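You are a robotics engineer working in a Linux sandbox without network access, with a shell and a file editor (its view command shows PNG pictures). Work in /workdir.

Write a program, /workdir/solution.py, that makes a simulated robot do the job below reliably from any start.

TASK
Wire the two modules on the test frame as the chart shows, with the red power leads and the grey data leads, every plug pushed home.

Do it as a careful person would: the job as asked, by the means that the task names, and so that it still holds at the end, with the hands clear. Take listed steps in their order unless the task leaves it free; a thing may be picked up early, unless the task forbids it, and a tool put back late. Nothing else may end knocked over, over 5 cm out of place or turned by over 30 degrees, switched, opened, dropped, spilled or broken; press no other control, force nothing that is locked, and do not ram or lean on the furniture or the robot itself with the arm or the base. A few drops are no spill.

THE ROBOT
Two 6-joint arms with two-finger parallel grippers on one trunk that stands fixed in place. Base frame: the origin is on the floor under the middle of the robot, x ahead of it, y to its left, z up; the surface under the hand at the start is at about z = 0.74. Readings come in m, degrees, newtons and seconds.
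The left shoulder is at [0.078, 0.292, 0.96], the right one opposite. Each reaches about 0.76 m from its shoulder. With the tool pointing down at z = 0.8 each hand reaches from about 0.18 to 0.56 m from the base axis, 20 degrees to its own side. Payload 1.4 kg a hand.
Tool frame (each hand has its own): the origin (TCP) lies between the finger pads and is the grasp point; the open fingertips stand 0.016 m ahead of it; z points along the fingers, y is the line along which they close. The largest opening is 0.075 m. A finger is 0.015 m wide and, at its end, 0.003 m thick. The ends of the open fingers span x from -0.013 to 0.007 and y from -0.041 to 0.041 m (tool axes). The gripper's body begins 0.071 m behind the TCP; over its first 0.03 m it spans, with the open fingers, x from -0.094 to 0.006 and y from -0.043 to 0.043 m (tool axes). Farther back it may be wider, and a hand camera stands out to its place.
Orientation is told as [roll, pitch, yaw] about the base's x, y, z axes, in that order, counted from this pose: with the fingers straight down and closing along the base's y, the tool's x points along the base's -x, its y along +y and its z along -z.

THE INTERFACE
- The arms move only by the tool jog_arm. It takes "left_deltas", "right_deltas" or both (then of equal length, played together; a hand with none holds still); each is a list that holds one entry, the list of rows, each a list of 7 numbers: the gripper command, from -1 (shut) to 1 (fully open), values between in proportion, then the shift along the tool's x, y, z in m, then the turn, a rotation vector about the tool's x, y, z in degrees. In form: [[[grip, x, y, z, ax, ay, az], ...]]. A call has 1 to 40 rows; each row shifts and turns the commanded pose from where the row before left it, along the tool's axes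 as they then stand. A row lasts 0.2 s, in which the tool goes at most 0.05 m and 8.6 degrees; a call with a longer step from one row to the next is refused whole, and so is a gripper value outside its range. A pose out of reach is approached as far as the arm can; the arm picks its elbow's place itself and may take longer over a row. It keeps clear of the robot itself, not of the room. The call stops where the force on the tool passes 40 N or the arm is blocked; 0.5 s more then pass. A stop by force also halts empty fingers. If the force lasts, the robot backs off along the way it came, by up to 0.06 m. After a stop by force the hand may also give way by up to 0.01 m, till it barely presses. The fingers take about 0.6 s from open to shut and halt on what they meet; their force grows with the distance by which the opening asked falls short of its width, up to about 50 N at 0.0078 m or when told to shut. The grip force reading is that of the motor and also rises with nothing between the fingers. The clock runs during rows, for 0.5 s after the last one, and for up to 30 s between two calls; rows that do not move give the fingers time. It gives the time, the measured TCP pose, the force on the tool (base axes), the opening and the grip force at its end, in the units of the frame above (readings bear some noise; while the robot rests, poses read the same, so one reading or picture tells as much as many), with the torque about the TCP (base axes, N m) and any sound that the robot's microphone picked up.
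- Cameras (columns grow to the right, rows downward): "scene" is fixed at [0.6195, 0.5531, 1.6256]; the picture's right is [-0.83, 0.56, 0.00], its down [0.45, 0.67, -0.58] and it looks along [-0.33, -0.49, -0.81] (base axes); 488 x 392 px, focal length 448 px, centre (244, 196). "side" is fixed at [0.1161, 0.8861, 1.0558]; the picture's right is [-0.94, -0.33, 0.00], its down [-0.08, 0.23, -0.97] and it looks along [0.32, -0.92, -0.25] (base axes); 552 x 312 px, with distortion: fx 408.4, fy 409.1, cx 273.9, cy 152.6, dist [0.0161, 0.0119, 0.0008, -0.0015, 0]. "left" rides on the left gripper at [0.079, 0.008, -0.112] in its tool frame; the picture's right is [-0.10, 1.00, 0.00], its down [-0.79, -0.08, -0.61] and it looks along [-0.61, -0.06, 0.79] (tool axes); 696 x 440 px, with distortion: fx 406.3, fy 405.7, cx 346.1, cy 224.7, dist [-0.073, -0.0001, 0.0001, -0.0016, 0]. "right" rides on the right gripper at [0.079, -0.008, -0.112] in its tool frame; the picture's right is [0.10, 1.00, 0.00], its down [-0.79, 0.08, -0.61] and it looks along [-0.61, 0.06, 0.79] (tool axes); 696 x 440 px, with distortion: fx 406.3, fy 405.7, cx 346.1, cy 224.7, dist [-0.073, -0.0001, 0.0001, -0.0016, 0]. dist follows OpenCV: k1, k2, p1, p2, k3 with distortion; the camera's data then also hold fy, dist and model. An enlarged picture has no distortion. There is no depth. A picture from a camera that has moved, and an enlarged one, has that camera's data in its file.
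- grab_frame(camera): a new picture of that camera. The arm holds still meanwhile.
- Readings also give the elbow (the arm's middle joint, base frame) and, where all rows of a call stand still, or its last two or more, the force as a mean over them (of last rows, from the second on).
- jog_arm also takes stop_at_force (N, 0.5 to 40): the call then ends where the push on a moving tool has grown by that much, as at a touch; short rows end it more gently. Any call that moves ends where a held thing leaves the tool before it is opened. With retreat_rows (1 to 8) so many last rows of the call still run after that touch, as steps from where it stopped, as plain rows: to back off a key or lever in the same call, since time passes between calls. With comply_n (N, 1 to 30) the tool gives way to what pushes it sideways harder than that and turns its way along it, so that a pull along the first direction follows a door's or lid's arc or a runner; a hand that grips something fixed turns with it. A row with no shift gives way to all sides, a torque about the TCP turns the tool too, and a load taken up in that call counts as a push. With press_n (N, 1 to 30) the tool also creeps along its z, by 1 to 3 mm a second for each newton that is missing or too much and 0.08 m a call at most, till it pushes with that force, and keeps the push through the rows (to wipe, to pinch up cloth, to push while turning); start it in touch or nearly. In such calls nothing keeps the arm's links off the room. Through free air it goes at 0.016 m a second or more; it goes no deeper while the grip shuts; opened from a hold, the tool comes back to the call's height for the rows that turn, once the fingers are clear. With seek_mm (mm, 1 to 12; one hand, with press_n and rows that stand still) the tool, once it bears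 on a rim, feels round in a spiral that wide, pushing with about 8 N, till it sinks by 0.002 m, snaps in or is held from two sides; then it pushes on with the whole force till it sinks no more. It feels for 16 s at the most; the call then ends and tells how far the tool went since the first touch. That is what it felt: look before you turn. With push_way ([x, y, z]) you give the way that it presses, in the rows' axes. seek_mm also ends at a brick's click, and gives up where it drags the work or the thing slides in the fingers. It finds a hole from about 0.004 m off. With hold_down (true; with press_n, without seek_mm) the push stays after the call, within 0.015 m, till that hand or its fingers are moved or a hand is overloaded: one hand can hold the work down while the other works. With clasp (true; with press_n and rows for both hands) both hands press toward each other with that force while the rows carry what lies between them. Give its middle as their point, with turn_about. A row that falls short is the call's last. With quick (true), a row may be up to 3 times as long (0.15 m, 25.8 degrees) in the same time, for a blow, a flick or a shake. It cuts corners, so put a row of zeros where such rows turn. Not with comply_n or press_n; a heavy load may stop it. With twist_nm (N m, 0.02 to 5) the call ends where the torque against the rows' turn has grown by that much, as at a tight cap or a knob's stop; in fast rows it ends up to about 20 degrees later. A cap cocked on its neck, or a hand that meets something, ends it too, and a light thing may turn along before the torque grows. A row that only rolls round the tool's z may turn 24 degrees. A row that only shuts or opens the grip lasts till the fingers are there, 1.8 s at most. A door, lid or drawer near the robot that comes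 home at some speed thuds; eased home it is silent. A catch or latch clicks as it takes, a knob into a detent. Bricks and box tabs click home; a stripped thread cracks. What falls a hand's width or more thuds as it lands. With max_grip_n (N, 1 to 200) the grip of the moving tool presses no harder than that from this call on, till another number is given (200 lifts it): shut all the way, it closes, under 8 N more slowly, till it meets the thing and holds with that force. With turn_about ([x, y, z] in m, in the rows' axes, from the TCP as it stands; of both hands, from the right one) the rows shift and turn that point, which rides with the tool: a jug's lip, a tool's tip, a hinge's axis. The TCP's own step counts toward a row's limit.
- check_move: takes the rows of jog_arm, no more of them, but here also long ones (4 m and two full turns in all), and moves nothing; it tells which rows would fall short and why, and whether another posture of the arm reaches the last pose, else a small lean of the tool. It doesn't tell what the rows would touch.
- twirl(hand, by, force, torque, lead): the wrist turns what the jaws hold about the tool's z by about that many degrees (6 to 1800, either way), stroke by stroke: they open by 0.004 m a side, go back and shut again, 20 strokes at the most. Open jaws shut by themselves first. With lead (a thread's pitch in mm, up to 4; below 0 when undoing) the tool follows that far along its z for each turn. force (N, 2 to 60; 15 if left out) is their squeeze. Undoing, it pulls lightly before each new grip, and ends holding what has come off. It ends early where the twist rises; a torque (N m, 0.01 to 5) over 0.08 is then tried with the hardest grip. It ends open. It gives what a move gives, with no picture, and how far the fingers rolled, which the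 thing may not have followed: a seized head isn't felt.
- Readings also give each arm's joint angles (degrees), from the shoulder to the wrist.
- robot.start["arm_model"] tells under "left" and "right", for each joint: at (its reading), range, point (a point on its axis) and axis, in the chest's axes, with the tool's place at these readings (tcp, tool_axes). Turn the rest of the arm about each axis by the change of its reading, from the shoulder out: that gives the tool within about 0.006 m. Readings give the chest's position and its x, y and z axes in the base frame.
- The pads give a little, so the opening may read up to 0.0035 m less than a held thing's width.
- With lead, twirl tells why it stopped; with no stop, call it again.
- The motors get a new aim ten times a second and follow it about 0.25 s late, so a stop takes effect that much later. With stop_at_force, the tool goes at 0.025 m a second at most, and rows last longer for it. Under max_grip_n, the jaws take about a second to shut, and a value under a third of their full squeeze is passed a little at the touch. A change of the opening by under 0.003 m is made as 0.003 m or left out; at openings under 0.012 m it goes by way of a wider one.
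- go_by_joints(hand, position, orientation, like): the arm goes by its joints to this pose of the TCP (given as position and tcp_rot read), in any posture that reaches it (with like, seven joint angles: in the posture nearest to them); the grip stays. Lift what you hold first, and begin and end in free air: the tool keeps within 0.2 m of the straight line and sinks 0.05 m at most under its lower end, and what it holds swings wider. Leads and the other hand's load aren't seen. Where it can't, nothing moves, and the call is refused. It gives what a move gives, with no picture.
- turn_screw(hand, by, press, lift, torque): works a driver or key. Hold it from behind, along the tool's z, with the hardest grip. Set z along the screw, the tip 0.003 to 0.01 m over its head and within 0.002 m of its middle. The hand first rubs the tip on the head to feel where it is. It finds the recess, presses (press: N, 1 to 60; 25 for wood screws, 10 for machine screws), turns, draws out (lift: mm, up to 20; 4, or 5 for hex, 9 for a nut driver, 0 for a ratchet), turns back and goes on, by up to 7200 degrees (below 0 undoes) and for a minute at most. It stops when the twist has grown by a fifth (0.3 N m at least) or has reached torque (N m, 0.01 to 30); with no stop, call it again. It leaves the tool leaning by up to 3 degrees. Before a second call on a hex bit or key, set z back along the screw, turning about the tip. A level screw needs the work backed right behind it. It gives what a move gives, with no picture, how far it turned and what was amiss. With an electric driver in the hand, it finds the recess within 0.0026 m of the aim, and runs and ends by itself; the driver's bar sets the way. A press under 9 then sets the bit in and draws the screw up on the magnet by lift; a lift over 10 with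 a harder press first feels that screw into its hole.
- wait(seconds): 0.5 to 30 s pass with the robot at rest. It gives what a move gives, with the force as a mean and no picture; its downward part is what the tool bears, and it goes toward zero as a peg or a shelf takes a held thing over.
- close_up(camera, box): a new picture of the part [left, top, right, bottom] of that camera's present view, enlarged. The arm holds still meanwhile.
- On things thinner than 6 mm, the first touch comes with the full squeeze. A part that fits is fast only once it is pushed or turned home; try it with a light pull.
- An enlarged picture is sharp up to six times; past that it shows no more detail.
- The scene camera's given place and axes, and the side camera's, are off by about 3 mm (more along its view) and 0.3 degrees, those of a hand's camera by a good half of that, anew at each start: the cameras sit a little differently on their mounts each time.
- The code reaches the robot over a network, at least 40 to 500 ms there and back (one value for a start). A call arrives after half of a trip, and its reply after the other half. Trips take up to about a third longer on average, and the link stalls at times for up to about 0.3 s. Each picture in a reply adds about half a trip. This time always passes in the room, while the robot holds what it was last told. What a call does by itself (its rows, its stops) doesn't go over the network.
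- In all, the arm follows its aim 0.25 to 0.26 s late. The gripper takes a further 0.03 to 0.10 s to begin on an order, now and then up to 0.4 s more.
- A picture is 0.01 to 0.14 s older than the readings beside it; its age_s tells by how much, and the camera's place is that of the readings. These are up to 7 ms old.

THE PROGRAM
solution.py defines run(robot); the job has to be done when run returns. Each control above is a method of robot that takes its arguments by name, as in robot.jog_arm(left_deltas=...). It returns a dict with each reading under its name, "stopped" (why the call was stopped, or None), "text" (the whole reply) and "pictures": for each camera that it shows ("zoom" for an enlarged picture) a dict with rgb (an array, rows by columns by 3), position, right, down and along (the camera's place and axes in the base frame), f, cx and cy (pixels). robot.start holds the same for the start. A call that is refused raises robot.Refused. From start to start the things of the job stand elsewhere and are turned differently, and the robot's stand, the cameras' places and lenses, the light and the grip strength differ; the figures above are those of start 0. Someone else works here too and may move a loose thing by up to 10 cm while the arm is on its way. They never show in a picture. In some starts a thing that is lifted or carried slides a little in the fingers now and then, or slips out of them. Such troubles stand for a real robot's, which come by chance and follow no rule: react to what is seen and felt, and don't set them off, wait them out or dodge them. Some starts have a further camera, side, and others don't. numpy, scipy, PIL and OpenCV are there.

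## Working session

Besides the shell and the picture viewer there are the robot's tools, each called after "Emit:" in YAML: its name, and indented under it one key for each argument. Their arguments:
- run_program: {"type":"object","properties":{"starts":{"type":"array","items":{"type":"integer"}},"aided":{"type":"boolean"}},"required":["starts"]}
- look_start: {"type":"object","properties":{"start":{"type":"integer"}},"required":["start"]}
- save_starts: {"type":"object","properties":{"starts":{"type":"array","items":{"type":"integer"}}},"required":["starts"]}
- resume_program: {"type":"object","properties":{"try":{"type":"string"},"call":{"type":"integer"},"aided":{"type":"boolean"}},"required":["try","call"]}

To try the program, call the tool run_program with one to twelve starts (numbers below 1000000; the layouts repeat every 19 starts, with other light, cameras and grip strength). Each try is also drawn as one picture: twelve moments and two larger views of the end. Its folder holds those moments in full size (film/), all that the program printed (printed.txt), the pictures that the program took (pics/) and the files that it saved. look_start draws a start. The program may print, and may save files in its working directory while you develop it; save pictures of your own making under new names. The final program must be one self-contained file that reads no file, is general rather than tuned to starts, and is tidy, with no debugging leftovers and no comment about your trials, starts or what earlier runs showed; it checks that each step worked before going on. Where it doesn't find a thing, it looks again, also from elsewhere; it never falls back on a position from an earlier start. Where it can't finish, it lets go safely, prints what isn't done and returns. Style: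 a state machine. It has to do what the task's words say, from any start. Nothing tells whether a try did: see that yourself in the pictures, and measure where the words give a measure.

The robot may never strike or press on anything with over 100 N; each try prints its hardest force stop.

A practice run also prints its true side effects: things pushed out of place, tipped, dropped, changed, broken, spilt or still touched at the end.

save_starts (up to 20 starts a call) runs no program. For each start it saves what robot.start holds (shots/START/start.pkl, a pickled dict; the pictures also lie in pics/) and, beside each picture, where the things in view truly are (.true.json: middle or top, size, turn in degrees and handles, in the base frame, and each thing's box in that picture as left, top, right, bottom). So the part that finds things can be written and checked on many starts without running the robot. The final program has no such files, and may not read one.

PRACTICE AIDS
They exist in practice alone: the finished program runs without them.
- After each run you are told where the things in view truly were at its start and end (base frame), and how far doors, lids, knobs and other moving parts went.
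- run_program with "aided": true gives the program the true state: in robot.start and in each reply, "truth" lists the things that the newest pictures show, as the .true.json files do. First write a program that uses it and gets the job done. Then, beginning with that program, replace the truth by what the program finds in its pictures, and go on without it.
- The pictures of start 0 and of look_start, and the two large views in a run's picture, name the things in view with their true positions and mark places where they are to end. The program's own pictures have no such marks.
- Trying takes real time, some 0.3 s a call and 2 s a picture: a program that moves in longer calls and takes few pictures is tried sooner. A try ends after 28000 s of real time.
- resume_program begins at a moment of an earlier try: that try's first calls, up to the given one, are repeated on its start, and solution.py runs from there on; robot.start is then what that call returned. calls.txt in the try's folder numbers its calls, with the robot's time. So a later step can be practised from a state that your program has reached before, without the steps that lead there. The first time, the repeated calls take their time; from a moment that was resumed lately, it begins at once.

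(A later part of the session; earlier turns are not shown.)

```bash
cd /workdir; ls; ls w; wc -l src/*; cat src/10_base.py src/20_shapes.py src/30_view.py
```

```text
pics
runs
shots
solution.py
src
start0
w
__pycache__
a.png
b
b.png
ba.py
ba2.py
build.sh
cal.py
cal2.py
cal_e.py
data.png
dev.py
e1.py
e10.py
e11.py
e12.py
e2.py
e3.py
e4.py
e5.py
e6.py
e7.py
e8.py
e9.py
fr.py
geo.py
jl.py
kin.py
lib.py
mont.py
obs.pkl
obs2.pkl
pick_e.py
pl.py
plugviews.pkl
power.png
rd.py
res_e.py
side.py
spy.py
src_old
state.pkl
state2.pkl
t1.py
t10.py
t11.py
t2.py
t3.py
t4.py
t5.py
t6.py
t7.py
t8.py
t9.py
x1.py
x2.py
   88 src/10_base.py
  189 src/20_shapes.py
  181 src/30_view.py
  126 src/40_arm.py
   84 src/50_rig.py
   65 src/60_sight.py
  221 src/70_plugs.py
   26 src/80_find.py
  326 src/90_job.py
 1306 total
import functools
import itertools

import cv2
import numpy as np
from scipy.spatial.transform import Rotation

MM = 1e-3
DEG = np.pi / 180
X, Y, Z = np.eye(3)
TABLE_Z = 0.74
HANDS = ("left", "right")
SIDE = {"left": 1, "right": -1}


# ---------------------------------------------------------------- poses (4 x 4 matrices)

def skew(v):
    return np.array([[0, -v[2], v[1]], [v[2], 0, -v[0]], [-v[1], v[0], 0]])


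def turn(vector):
    """Rotation matrix of a rotation vector."""
    angle = np.linalg.norm(vector)
    if angle < 1e-12:
        return np.eye(3)
    k = skew(vector / angle)
    return np.eye(3) + np.sin(angle) * k + (1 - np.cos(angle)) * k @ k


def pose(rotation=np.eye(3), place=(0, 0, 0)):
    result = np.eye(4)
    result[:3, :3], result[:3, 3] = rotation, place
    return result


def shift(x, y, z):
    return pose(place=(x, y, z))


def inverse(t):
    return pose(t[:3, :3].T, -t[:3, :3].T @ t[:3, 3])


def apply(t, points):
    return np.asarray(points) @ t[:3, :3].T + t[:3, 3]


def from_step(step):
    """Pose of a step: a rotation vector, then a shift."""
    return pose(turn(step[:3]), step[3:])


def step_between(a, b):
    """The step from pose a to pose b, in a's axes."""
    t = inverse(a) @ b
    return np.r_[Rotation.from_matrix(t[:3, :3]).as_rotvec(), t[:3, 3]]


def gap(a, b):
    """Distance and angle between two poses."""
    step = step_between(a, b)
    return np.linalg.norm(step[3:]), np.linalg.norm(step[:3])


def adjoint(t):
    """Carries small steps from the axes of t to those that t is given in."""
    r = t[:3, :3]
    return np.block([[r, np.zeros((3, 3))], [skew(t[:3, 3]) @ r, r]])


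def between(a, b, part):
    return a @ from_step(step_between(a, b) * part)


def spread(degrees, millimetres):
    """Covariance of a step with these standard deviations."""
    return np.diag(np.r_[np.ones(3) * degrees * DEG, np.ones(3) * millimetres * MM] ** 2)


def unit(vectors):
    return vectors / (np.linalg.norm(vectors, axis=-1, keepdims=True) + 1e-12)


def tool_axes(roll, pitch, yaw):
    return Rotation.from_euler("xyz", [roll, pitch, yaw], degrees=True).as_matrix() @ np.diag([-1.0, 1, -1])


# ---------------------------------------------------------------- the things' shapes (mm)

# The test frame's axes: origin on the table under the middle of the near row of sockets,
# x towards the modules, y to the left.
BOXES = {  # x from, x to, y from, y to, top
    "supply": (-40, 22, -5, 155, 40),
    "sender": (-40, 22, -152.5, -37.5, 34),
    "blue": (60, 122, 7, 157, 36),
    "green": (60, 122, -157, -7, 36),
}
PLATE = (-57, 205, -168, 168, 6)
PANELS = (122, 198, -157, 157, 20)
SOCKETS = {  # kind, place
    "A": ("power", (0, 123, 40)),
    "B": ("power", (0, 75, 40)),
    "C": ("power", (0, 27, 40)),
    "X": ("data", (0, -69, 34)),
    "Y": ("data", (0, -121, 34)),
    "blue IN": ("data", (100, 130, 36)),
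    "blue 5 V": ("power", (100, 82, 36)),
    "blue OUT": ("data", (100, 34, 36)),
    "green IN": ("data", (100, -34, 36)),
    "green 5 V": ("power", (100, -82, 36)),
    "green OUT": ("data", (100, -130, 36)),
}
# A plug's axes: origin in the middle of its body, y across its width, z along its nose.
BODY = {"power": np.array([6.5, 10, 12]), "data": np.array([6.5, 13, 12])}  # half sizes
NOSE = {"power": np.array([3.25, 7, 4]), "data": np.array([3.0, 10, 4])}
NOSE_MIDDLE = np.array([0, 0, 16])
BODY_ROUNDING, NOSE_ROUNDING = 1.25, 0.35
BOOT_RADII, BOOT_LENGTH = (4.5, 3.0), 10


def edge_points(start, end, outward, contrast, weight, spacing):
    """Points along an edge. Columns: place (m), direction, outward normal, contrast, weight.

    The contrast is 1 where the outer side is brighter, -1 where it is darker, 0 if unknown.
    """
    start, end = np.array(start, float), np.array(end, float)
    count = max(2, round(np.linalg.norm(end - start) / spacing))
    places = start + np.outer((np.arange(count) + 0.5) / count, end - start)
    return np.c_[places * MM, np.tile([*unit(end - start), *outward, contrast, weight], (count, 1))]


def rectangle_points(x0, x1, y0, y1, z, contrast, weight, corner, spacing):
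    sides = [((x0, y0 + corner), (x0, y1 - corner), -X), ((x1, y0 + corner), (x1, y1 - corner), X),
             ((x0 + corner, y0), (x1 - corner, y0), -Y), ((x0 + corner, y1), (x1 - corner, y1), Y)]
    return np.vstack([edge_points((*a, z), (*b, z), out, contrast, weight, spacing) for a, b, out in sides])


def frame_outline():
    parts = []
    for kind, (x, y, z) in SOCKETS.values():
        if kind == "power":
            parts.append(rectangle_points(x - 9.05, x + 9.05, y - 12.05, y + 12.05, z, -1, 1, 2, 4))
            parts.append(rectangle_points(x - 3.7, x + 3.7, y - 7.6, y + 7.6, z, 1, 0.3, 1, 4))
        else:
            parts.append(rectangle_points(x - 9, x + 9, y - 15, y + 15, z, 1 if x == 0 else 0, 1, 2, 4))
            parts.append(rectangle_points(x - 3.2, x + 3.2, y - 10.3, y + 10.3, z, 1, 0.3, 1, 4))
    for x0, x1, y0, y1, z in BOXES.values():
        parts.append(rectangle_points(x0, x1 - 0.6, y0 + 0.3, y1 - 0.3, z, 0, 0.15, 4, 9))
    plate = rectangle_points(*PLATE, 1, 0.15, 4, 9)
    return np.vstack(parts + [plate[plate[:, 0] < 0.1]])


FRAME_OUTLINE = frame_outline()


def finger_outline(opening):
    """Edges of both finger tips as the hand's camera sees them, in the tool's axes."""
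    corners = [((-16.8, 0.4, 5.2), (-7.7, 0.4, 15.1), -Y), ((-4.9, 0.3, 16.3), (2.1, 0.3, 16.5), -Y),
               ((5.4, 0.5, 15.0), (5.8, 2.5, 15.3), Z), ((5.0, 3.7, 12.7), (4.1, 8.5, -10.5), Y),
               ((4.8, 9.7, -14.8), (5.4, 14.2, -27.2), Y)]
    parts = []
    for side in (-1, 1):
        for a, b, outward in corners:
            ends = [(np.array(p) + (0, opening / 2 / MM, 0)) * (1, side, 1) for p in (a, b)]
            parts.append(edge_points(*ends, outward * (1, side, 1), 0, 1, 1.5))
    return np.vstack(parts)


def hidden_by_box(eye, points, low, high):
    """For each point, whether the box lies between it and the eye."""
    sight = points - eye
    sight[np.abs(sight) < 1e-9] = 1e-9
    a, b = (low - eye) / sight, (high - eye) / sight
    enters, leaves = np.minimum(a, b).max(-1), np.maximum(a, b).min(-1)
    return (enters < leaves) & (enters < 1)


def box_edges(middle, half, rounding, spacing):
    """Points on a rounded box's twelve edges, with their directions and their two faces' normals."""
    rows, inner = [], half - rounding
    for axis, u, v in itertools.product(range(3), (-1, 1), (-1, 1)):
        along, first, second = np.eye(3)[axis], u * np.eye(3)[axis - 1], v * np.eye(3)[axis - 2]
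        count = max(2, round(2 * inner[axis] / spacing))
        for s in ((np.arange(count) + 0.5) / count * 2 - 1) * (inner[axis] - 0.4):
            rows.append([middle + s * along + (first + second) * inner, along, first, second])
    return np.array(rows)


def box_outline(edges, rounding, eye):
    """The edges of a rounded box that face the eye: place, direction, normal, and whether on its rim."""
    places, along, first, second = edges.transpose(1, 0, 2)
    facing = [((eye - places) * face).sum(1) for face in (first, second)]
    rim = facing[0] * facing[1] <= 0
    normal = unit(np.cross(places - eye, along))
    normal *= np.sign((normal * (first + second)).sum(1) + 1e-9)[:, None]
    places = places + rounding * np.where(rim[:, None], normal, unit(first + second))
    crease = np.minimum(*facing) > 0.2 * np.linalg.norm(eye)
    return np.c_[places, along, normal, rim][rim | crease]


def boot_outline(eye):
    """The sides of the cable's boot and the far half of its foot, as box_outline gives them."""
    toward = unit(eye * (1, 1, 0))
    side, rows = np.cross(Z, toward), []
    for sign, part in itertools.product((-1, 1), np.linspace(0.1, 0.9, 7)):
        radius = BOOT_RADII[0] + part * (BOOT_RADII[1] - BOOT_RADII[0])
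        rows.append([*(sign * radius * side - Z * (12 + part * BOOT_LENGTH)), *Z, *(sign * side), 1])
    if eye[2] < -0.25 * np.linalg.norm(eye):
        for angle in np.linspace(-1.1, 1.1, 7):
            outward = np.cos(angle) * toward + np.sin(angle) * side
            rows.append([*(BOOT_RADII[0] * outward - Z * 12), *np.cross(Z, outward), *outward, 1])
    return np.array(rows)


def box_corners(x0, x1, y0, y1, z0, z1):
    return np.array(list(itertools.product((x0, x1), (y0, y1), (z0, z1))), float) * MM


class Shape:
    """A plug's shape. Edgewise, it is turned a quarter round its nose, so that y lies across its thickness."""

    def __init__(self, kind, edgewise):
        order = [1, 0, 2] if edgewise else [0, 1, 2]
        self.kind, self.edgewise = kind, edgewise
        self.body, self.nose = BODY[kind][order], NOSE[kind][order]
        self.width = 2 * self.body[1] * MM
        self.hinge = self.body * (1, 0, -1) * MM  # the corner about which it turns in a light grip
        self.body_edges = box_edges(np.zeros(3), self.body, BODY_ROUNDING, 1.3)
        self.nose_edges = box_edges(NOSE_MIDDLE, self.nose, NOSE_ROUNDING, 1.3)
        signs = box_corners(-1, 1, -1, 1, -1, 1)
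        self.hulls = [signs * self.body, signs * self.nose + NOSE_MIDDLE * MM, box_corners(-4, 4, -4, 4, -22, -12)]
        self.corners = np.vstack(self.hulls[:2])

    def outline(self, eye):
        """The plug's edges as seen from a point given in its own axes."""
        eye, body, nose = eye / MM, self.body, self.nose
        shell = box_outline(self.body_edges, BODY_ROUNDING, eye)
        shell = shell[~hidden_by_box(eye, shell[:, :3], np.array([-4, -4, -24]), np.array([4, 4, -12.5]))]
        shell = shell[~hidden_by_box(eye, shell[:, :3], NOSE_MIDDLE - nose, NOSE_MIDDLE + nose)]
        tip = box_outline(self.nose_edges, NOSE_ROUNDING, eye)
        rest = np.vstack([tip[tip[:, 2] > 13], boot_outline(eye)])
        points = np.vstack([shell, rest[~hidden_by_box(eye, rest[:, :3], 0.3 - body, body - 0.3)]])
        return np.c_[points[:, :3] * MM, points[:, 3:9], np.zeros(len(points)), 0.25 + 0.75 * points[:, 9]]


SHAPES = {(kind, edgewise): Shape(kind, edgewise) for kind in BODY for edgewise in (False, True)}

# The hand, in the tool's axes. A finger is given by levels: z, x from, x to, thickness.
FINGER = np.array([(16, -6, 5, 3.2), (5, -16.8, 5.2, 5.7), (-10, -26, 5.5, 9), (-28, -45, 6, 15), (-53, -93, 7, 38),
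                   (-72, -94, 7, 42)])
PALM, CAMERA, WRIST = (-94, 8, -85, 85, -95, -68), (52, 106, -30, 30, -140, -92), (-82, -4, -40, 40, -240, -95)


def finger_level(level, opening, side):
    z, back, front, thickness = level * MM
    return np.array([(x, side * (opening / 2 + out), z) for x in (back, front) for out in (0, thickness)])


def gripper_hulls(opening):
    """Convex parts of the fingers and the palm."""
    return [box_corners(*PALM)] + [np.vstack([finger_level(level, opening, side) for level in pair])
                                   for side in (-1, 1) for pair in zip(FINGER, FINGER[1:])]


@functools.lru_cache
def hand_points(opening):
    """Points all over the hand, close enough together to stand for it."""
    points = []
    for z, side in itertools.product(np.arange(16, -72, -2.0), (-1, 1)):
        level = np.array([np.interp(-z, -FINGER[:, 0], column) for column in FINGER.T])
        a, b, c, d = finger_level(level, opening, side)
        points += [np.linspace(a, b, 4), np.linspace(b, d, 9), c[None]]
    for x0, x1, y0, y1, z0, z1 in (PALM, CAMERA, WRIST):
        grid = itertools.product(np.linspace(x0, x1, 7), np.linspace(y0, y1, 9), np.linspace(z0, z1, 4))
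        points.append(np.array(list(grid)) * MM)
    return np.vstack(points)
# ---------------------------------------------------------------- pictures and edge fitting

def given_camera_pose(picture):
    u, _, vt = np.linalg.svd(np.array([picture["right"], picture["down"], picture["along"]], float).T)
    return pose(u @ vt, picture["position"])


def sample(image, pixels):
    """Interpolates an image at an array of pixel places."""
    grid = (pixels - 0.5).astype(np.float32).reshape(len(pixels), -1, 2)
    values = cv2.remap(image, grid[..., 0], grid[..., 1], cv2.INTER_LINEAR, borderMode=cv2.BORDER_REPLICATE)
    return values.reshape(pixels.shape[:-1] + image.shape[2:])


class View:
    """A picture with its lens and the best known pose of its camera."""

    def __init__(self, picture, camera_pose=None):
        self.rgb = np.asarray(picture["rgb"], np.float32)
        self.height, self.width = self.rgb.shape[:2]
        self.pose = given_camera_pose(picture) if camera_pose is None else camera_pose
        self.focal = np.array([picture["f"], picture.get("fy", picture["f"])], float)
        self.centre = np.array([picture["cx"], picture["cy"]], float)
        self.distortion = np.array(picture.get("dist", np.zeros(5)), float)
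        self.blocked = np.zeros((self.height, self.width), np.float32)

    @property
    def eye(self):
        return self.pose[:3, 3]

    def depth(self, points):
        return (np.asarray(points) - self.eye) @ self.pose[:3, 2]

    def project(self, points):
        local = (np.asarray(points) - self.eye) @ self.pose[:3, :3]
        flat = local[..., :2] / np.maximum(local[..., 2:], 1e-3)
        if self.distortion.any():
            k1, k2, p1, p2, k3 = self.distortion
            x, y = flat[..., 0], flat[..., 1]
            r = np.minimum(x * x + y * y, 2.0)
            gain = 1 + r * (k1 + r * (k2 + r * k3))
            flat = np.stack([x * gain + 2 * p1 * x * y + p2 * (r + 2 * x * x),
                             y * gain + 2 * p2 * x * y + p1 * (r + 2 * y * y)], -1)
        return flat * self.focal + self.centre

    def rays(self, pixels):
        lens = np.array([[self.focal[0], 0, self.centre[0]], [0, self.focal[1], self.centre[1]], [0, 0, 1]])
        flat = cv2.undistortPoints(np.array(pixels, float).reshape(-1, 1, 2), lens, self.distortion)[:, 0]
        return unit(np.c_[flat, np.ones(len(flat))] @ self.pose[:3, :3].T)

    def shows(self, points, margin=2):
        """Which points lie in the picture and clear of what is known to block it."""
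        pixels = self.project(points)
        inside = (pixels > margin).all(-1) & (pixels < (self.width - margin, self.height - margin)).all(-1)
        return inside & (self.depth(points) > 0.03) & (sample(self.blocked, pixels) < 0.5)

    def block(self, points, margin=0):
        """Marks the convex hull of these points as not to be looked at."""
        hull = cv2.convexHull(np.clip(self.project(points), -9000, 9000).astype(np.int32))
        cv2.fillConvexPoly(self.blocked, hull, 1.0)
        if margin:
            cv2.polylines(self.blocked, [hull], True, 1.0, int(2 * margin))

    def box_round(self, points):
        """A part of the picture, of the picture's shape, that holds these points."""
        pixels, size = self.project(points), np.array([self.width, self.height])
        half = size / 2 * np.clip((np.ptp(pixels, axis=0) / size).max(), 1 / 6, 1)
        middle = np.clip((pixels.min(0) + pixels.max(0)) / 2, half, size - half)
        return [round(float(value)) for value in (*(middle - half), *(middle + half))]

    def from_above(self, low, high, z, step):
        """The picture laid on a level rectangle (rows along x), which cells it shows, and their places."""
        x, y = np.meshgrid(*(np.arange(a, b, step) for a, b in zip(low, high)), indexing="ij")
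        places = np.dstack([x, y, np.full_like(x, z)])
        return sample(self.rgb, self.project(places)), self.shows(places), places

    def outline_in_picture(self, outline, where):
        """The outline's shown points, their pixels, and their normals and tangents (per mm) there."""
        outline = outline[self.shows(apply(where, outline[:, :3]))]
        pixels = self.project(apply(where, outline[:, :3]))
        tangents = self.project(apply(where, outline[:, :3] + outline[:, 3:6] * MM)) - pixels
        outward = self.project(apply(where, outline[:, :3] + outline[:, 6:9] * MM)) - pixels
        normals = unit(tangents[:, ::-1] * (-1, 1))
        return outline, pixels, normals * np.sign((normals * outward).sum(1))[:, None], tangents

    def find_edges(self, pixels, normals, tangents, contrast, reach):
        """Offset along each normal to the likeliest edge within reach, and whether there is one."""
        offsets = np.arange(-reach - 1.5, reach + 1.51, 0.5)
        sideways = np.linspace(-0.8, 0.8, 7)
        grid = (pixels[:, None, None] + offsets[:, None, None] * normals[:, None, None]
                + sideways[:, None] * tangents[:, None, None])
        profile = sample(self.rgb, grid).mean(2)
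        profile = (profile[:, :-2] + profile[:, 1:-1] + profile[:, 2:]) / 3
        slope, offsets = profile[:, 4:] - profile[:, :-4], offsets[3:-3]
        strength = np.linalg.norm(slope, axis=2) * (contrast[:, None] * slope.sum(2) >= 0)
        peak = (strength[:, 1:-1] >= strength[:, :-2]) & (strength[:, 1:-1] > strength[:, 2:])
        score = peak * np.sqrt(strength[:, 1:-1]) * np.exp(-(offsets[1:-1] / reach) ** 2)
        rows, best = np.arange(len(pixels)), score.argmax(1) + 1
        before, top, after = (strength[rows, best + k] for k in (-1, 0, 1))
        fine = 0.25 * (before - after) / np.minimum(before - 2 * top + after, -1e-6)
        found = (score.max(1) > 0) & (top > 2.5 + 0.03 * profile[rows, best + 2].mean(1))
        return offsets[best] + np.clip(fine, -0.5, 0.5), found


class Fit:
    """The pose at which an outline lies best on a view's edges, given a start and its covariance.

    outline(eye) gives the edge points for an eye in the thing's axes. information and pull
    describe what the picture alone says about a step from that pose; support is the share
    of the shown edge that was found, and amount its weight.
    """

    def __init__(self, view, outline, start, covariance, reaches, expected=None, noise=1.0):
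        expected = start if expected is None else expected
        prior = np.linalg.inv(covariance)
        self.pose, self.information, self.pull = start, np.zeros((6, 6)), np.zeros(6)
        self.support = self.amount = 0.0
        for reach in reaches:
            points = outline(apply(inverse(self.pose), view.eye))
            if view.shows(apply(self.pose, points[:, :3])).sum() < 8:
                self.support = self.amount = 0.0
                return
            points, pixels, normals, tangents = view.outline_in_picture(points, self.pose)
            offsets, found = view.find_edges(pixels, normals, tangents, points[:, 9], reach)
            targets = pixels + offsets[:, None] * normals
            places, width = points[:, :3], max(0.7, reach / 3)
            for _ in range(3):
                pixels = view.project(apply(self.pose, places))
                errors = ((targets - pixels) * normals).sum(1)
                slopes = np.stack([((view.project(apply(self.pose, places + 1e-5 * axis)) - pixels)
                                    * normals).sum(1) / 1e-5 for axis in np.eye(3)], 1)
                jacobian = np.c_[np.cross(places, slopes), slopes]
                weights = found * points[:, 10] / (1 + (errors / width) ** 2) ** 2 / noise ** 2
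                self.information = jacobian.T @ (jacobian * weights[:, None])
                self.pull = jacobian.T @ (weights * errors)
                step = np.linalg.solve(self.information + prior,
                                       self.pull + prior @ step_between(self.pose, expected))
                self.pose = self.pose @ from_step(step)
                self.pull = self.pull - self.information @ step
            self.points, self.agrees = points, found & (np.abs(errors) < 1.3 * width)
            self.amount = (self.agrees * points[:, 10]).sum()
            self.support = self.amount / points[:, 10].sum()
        self.covariance = np.linalg.inv(self.information + prior)


def edge_maps(view, blur, margin):
    """For each of twelve directions, how much of a clean edge across it each pixel shows (0 to 1)."""
    level = cv2.GaussianBlur(np.log(view.rgb + 12), (0, 0), blur)
    grey = level.mean(2, keepdims=True)
    level = np.dstack([grey, (level - grey) * 1.5])
    gx, gy = (cv2.Sobel(level, -1, *order) * blur / 3.2 for order in ((1, 0), (0, 1)))
    xx, yy, xy = (gx * gx).sum(2), (gy * gy).sum(2), (gx * gy).sum(2)
    size = np.sqrt(xx + yy) + 1e-6
    weight = np.minimum(size / 0.25, 1) ** 0.7 * (1 - view.blocked) / size ** 2
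    maps = [np.maximum(weight * ((xx - yy) * np.cos(angle) + 2 * xy * np.sin(angle) - 0.3 * size ** 2) / 0.7, 0)
            for angle in np.arange(12) * np.pi / 6]
    return np.pad(np.array(maps, np.float32), ((0, 0), (margin, margin), (margin, margin)))


def best_slide(view, outline, candidates, reach, blur, count=1):
    """Slides the outline, at each candidate pose, over the picture; gives the best (score, pose) pairs."""
    margin, stride = int(reach) + 2, max(1, int(blur * 1.2))
    maps = edge_maps(view, blur, margin)
    line = np.arange(-(int(reach) // stride), int(reach) // stride + 1) * stride
    slides = np.stack(np.meshgrid(line, line), -1).reshape(-1, 2)
    jumps, results = slides @ (1, maps.shape[2]), []
    for where in candidates:
        points = outline(apply(inverse(where), view.eye))
        points = points[points[:, 10] > 0.2]
        if view.shows(apply(where, points[:, :3])).sum() < 8:
            continue
        points, pixels, normals, _ = view.outline_in_picture(points, where)
        thin = slice(None, None, 1 + len(points) // 200)
        weights, pixels, normals = points[thin, 10].astype(np.float32), pixels[thin], normals[thin]
        layers = np.round(np.arctan2(normals[:, 1], normals[:, 0]) * 12 / np.pi).astype(int) % 12
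        at = np.ravel_multi_index((layers, *(pixels.astype(int) + margin).T[::-1]), maps.shape)
        scores = maps.ravel()[at + jumps[:, None]] @ weights / (weights.sum() + 10)
        best = scores.argmax()
        swing = turn(np.cross(*view.rays([pixels.mean(0), pixels.mean(0) + slides[best]])))
        results.append((scores[best], pose(swing, view.eye - swing @ view.eye) @ where))
    return sorted(results, key=lambda result: -result[0])[:count]
```

```bash
cd /workdir; cat src/40_arm.py src/50_rig.py
```

```text
# ---------------------------------------------------------------- the arms

class Arm:
    """An arm's kinematics, and the errors of its readings as learnt from pictures of the test frame.

    The errors are: joint offsets (6), sag of the joints under the hand's weight (6), a step
    of the arm's base (6) and a step of the hand (6).
    """

    JOINTS = [0, 1, 3, 4, 5, 6]
    ERROR_SPREAD = np.r_[np.array([2, 2, 2, 4, 3, 3]) * DEG, np.array([0.01, 3, 3, 12, 3, 3]) * DEG,
                         np.full(3, 0.7 * DEG), np.full(3, 12 * MM), np.full(3, 0.25 * DEG), np.full(3, 4 * MM)]
    UNEXPLAINED = spread(0.12, 0.35)

    def __init__(self, hand, start):
        model = start["arm_model"][hand]
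        chest = pose(np.array(start["chest axes"], float).T, start["chest position"])
        self.hand, self.grip = hand, 1.0
        self.rest = np.array(model["at"])[self.JOINTS] * DEG
        self.limits = np.array(model["range"])[self.JOINTS] * DEG
        self.pivots = apply(chest, np.array(model["point"])[self.JOINTS])
        self.axes = unit(np.array(model["axis"], float)[self.JOINTS]) @ chest[:3, :3].T
        self.update(start)
        self.rest_pose = self.command = self.reading
        self.lens = start["pictures"][hand]
        self.given_mount = inverse(self.reading) @ given_camera_pose(self.lens)
        self.mount = self.given_mount
        self.errors, self.covariance = np.zeros(24), np.diag(self.ERROR_SPREAD ** 2)
        self.sightings = []

    def update(self, reply):
        name = self.hand
        self.reading = pose(tool_axes(*reply[name + "_tcp_rot"]), reply[name + "_position"])
        self.joints = np.array(reply[name + "_joint angles"])[self.JOINTS] * DEG
        self.opening = reply[name + "_opening"]
        self.force = np.array(reply[name + "_ft_force"])

    def chain(self, joints):
        """The tool's pose as it would read at these joint angles, and the joints' pivots and axes."""
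        rotation, offset, pivots, axes = np.eye(3), np.zeros(3), [], []
        for pivot, axis, angle in zip(self.pivots, self.axes, joints - self.rest):
            pivots.append(rotation @ pivot + offset)
            axes.append(rotation @ axis)
            swing = turn(axes[-1] * angle)
            rotation, offset = swing @ rotation, swing @ (offset - pivots[-1]) + pivots[-1]
        return pose(rotation, offset) @ self.rest_pose, np.array(pivots), np.array(axes)

    def camera_at(self, joints, reading):
        """The camera's true pose at a reading, and how a step of it (base axes) depends on the errors."""
        plain, pivots, axes = self.chain(joints)
        weights = [(apply(plain, (-0.045, 0, -0.11)), 1.0, 6), (pivots[3], 0.7, 3), (pivots[2], 0.8, 2)]
        torques = sum(mass * (np.cross(at - pivots, -Z) * axes).sum(1) * (np.arange(6) < carriers)
                      for at, mass, carriers in weights)
        torques[1:3] -= (0.6, 0.35)
        bent, pivots, axes = self.chain(joints + self.errors[:6] + self.errors[6:12] * torques)
        hand = from_step(self.errors[12:18]) @ bent @ inverse(plain) @ reading @ from_step(self.errors[18:])
        by_joint = np.c_[axes, np.cross(pivots, axes)].T
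        return hand @ self.given_mount, np.hstack([by_joint, by_joint * torques, np.eye(6), adjoint(hand)])

    def tool_at(self, joints, reading):
        return self.camera_at(joints, reading)[0] @ inverse(self.mount)

    @property
    def tool(self):
        return self.tool_at(self.joints, self.reading)

    @property
    def camera(self):
        return self.camera_at(self.joints, self.reading)[0]

    def doubt(self, thing):
        """Covariance of a fixed thing's pose, in its own axes, as this arm's camera would see it."""
        camera, jacobian = self.camera_at(self.joints, self.reading)
        jacobian, own = adjoint(inverse(thing)) @ jacobian, adjoint(inverse(thing) @ camera)
        return jacobian @ self.covariance @ jacobian.T + 4 * own @ self.UNEXPLAINED @ own.T

    def learn(self, view, fit, frame):
        """Refits the errors with one more sighting of the test frame."""
        seen = inverse(view.pose) @ fit.pose
        own = adjoint(inverse(seen))
        soften = np.linalg.inv(np.eye(6) + fit.information @ own @ self.UNEXPLAINED @ own.T)
        self.sightings.append((self.joints, self.reading, seen, soften @ fit.information, soften @ fit.pull))
        for _ in range(3 if len(self.sightings) < 6 else 1):
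            information, pull = np.diag(self.ERROR_SPREAD ** -2), -self.errors / self.ERROR_SPREAD ** 2
            for joints, reading, seen, weight, offset in self.sightings:
                camera, jacobian = self.camera_at(joints, reading)
                jacobian = adjoint(inverse(frame)) @ jacobian
                information += jacobian.T @ weight @ jacobian
                pull += jacobian.T @ (weight @ step_between(camera @ seen, frame) - offset)
            self.covariance = np.linalg.inv(information)
            self.errors = self.errors + self.covariance @ pull

    def solve(self, reading, joints):
        """Joint angles for a reading, and their least margin to a limit (negative: out of reach)."""
        for _ in range(30):
            now, pivots, axes = self.chain(joints)
            step = step_between(now, reading)
            error = np.r_[0.2 * now[:3, :3] @ step[:3], now[:3, :3] @ step[3:]]
            if np.linalg.norm(error) < 2e-4:
                return joints, np.minimum(joints - self.limits[:, 0], self.limits[:, 1] - joints).min()
            jacobian = np.c_[0.2 * axes, np.cross(axes, now[:3, 3] - pivots)].T
            change = np.linalg.solve(jacobian.T @ jacobian + 2e-5 * np.eye(6), jacobian.T @ error)
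            joints = joints + change * min(1, 0.4 / np.abs(change).max())
        return joints, -1.0

    def aim(self, tool, joints=None):
        """The reading, joint angles and joint margin at which the tool truly has this pose."""
        joints, reading = self.rest if joints is None else joints, tool
        for _ in range(3):
            reading = reading @ inverse(self.tool_at(joints, reading)) @ tool
            joints, margin = self.solve(reading, joints)
        return reading, joints, margin

    def eased(self, reading, joints):
        """The reading, its joint angles and margin, leaning outward where the arm or the wrist needs it."""
        for _ in range(10):
            found, margin = self.solve(reading, joints)
            stretched = margin == -1 or found[2] < 8 * DEG
            excess = 4 * DEG if stretched else found[3] - (self.limits[3, 1] - 1.5 * DEG)
            if excess < 0:
                break
            axis = unit(np.cross(reading[:3, 3] - self.pivots[0], Z))
            reading = pose(turn(axis * (excess + 0.3 * DEG)) @ reading[:3, :3], reading[:3, 3])
        return reading, found, margin


# ---------------------------------------------------------------- moving and looking

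STILL = np.zeros(6)
PLATFORM = box_corners(-300, 152, -450, 450, 775, 852)


class Rig:
    """The robot's controls, in terms of true poses."""

    def __init__(self, robot):
        self.robot = robot
        self.arms = {hand: Arm(hand, robot.start) for hand in HANDS}
        self.heard = ""

    def other(self, arm):
        return self.arms[HANDS[arm.hand == "left"]]

    def jog(self, arm, steps, **options):
        """Plays the steps, in as many calls as it takes; gives why they were stopped, or None."""
        for first in range(0, len(steps), 40):
            rows = [[arm.grip, *map(float, step[3:]), *map(float, step[:3] / DEG)] for step in steps[first:first + 40]]
            reply = self.robot.jog_arm(**{arm.hand + "_deltas": [rows]}, **options)
            self.heard += str(reply.get("heard") or "")
            for each in self.arms.values():
                each.update(reply)
            arm.command = functools.reduce(np.matmul, map(from_step, steps[first:first + 40]), arm.command)
            if reply["stopped"]:
                arm.command = arm.reading
                return reply["stopped"]
        return None

    def follow(self, arm, readings, stride, swing, **options):
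        """Goes from the first of these readings through the others, by at most stride (m) and swing a row."""
        steps = []
        for here, there in zip(readings, readings[1:]):
            distance, angle = gap(here, there)
            count = int(max(1, np.ceil(distance / stride), np.ceil(angle / swing)))
            stations = [between(here, there, k / count) for k in range(count + 1)]
            steps += [step_between(a, b) for a, b in zip(stations, stations[1:])]
        return self.jog(arm, steps, **options)

    def move(self, arm, *tools, stride=0.01, swing=5 * DEG, **options):
        """Takes the tool through these poses on straight lines."""
        readings, joints = [arm.reading], arm.joints
        for tool in tools:
            reading, joints, _ = arm.eased(arm.aim(tool, joints)[0], joints)
            readings.append(reading)
        return self.follow(arm, readings, stride, swing, **options)

    def sweep(self, arm, *tools, stride=0.03, **options):
        """Takes the tool through these poses, turning the joints evenly in between."""
        readings, joints = [arm.reading], arm.joints
        for tool in tools:
            reading, goal, margin = arm.eased(arm.aim(tool)[0], arm.rest)
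            if margin < 0:
                return "out of reach"
            distance, angle = gap(readings[-1], reading)
            count = int(max(1, np.ceil(1.15 * distance / stride), np.ceil(np.abs(goal - joints).max() / (7 * DEG)),
                            np.ceil(angle / (7 * DEG))))
            readings += [arm.chain(joints + (goal - joints) * k / count)[0] for k in range(1, count + 1)]
            joints = goal
        return self.follow(arm, readings, 0.048, 8.4 * DEG, **options)

    def set_opening(self, arm, opening, **options):
        arm.grip = float(np.clip(opening / 0.0375 - 1, -1, 1))
        return self.jog(arm, [STILL] * 3, **options)

    def picture(self, camera, box=None):
        if box is None:
            return self.robot.grab_frame(camera=camera)["pictures"][camera]
        return self.robot.close_up(camera=camera, box=box)["pictures"]["zoom"]

    def look(self, arm, points=None, blocking=True):
        """A view from this arm's camera, enlarged to the given points."""
        box = None if points is None else View(arm.lens, arm.camera).box_round(points)
        picture = self.picture(arm.hand, box)
        arm.reading = given_camera_pose(picture) @ inverse(arm.given_mount)
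        view = View(picture, arm.camera)
        if blocking:
            for hull in gripper_hulls(arm.opening):
                view.block(apply(arm.tool, hull), 3)
        return view
```

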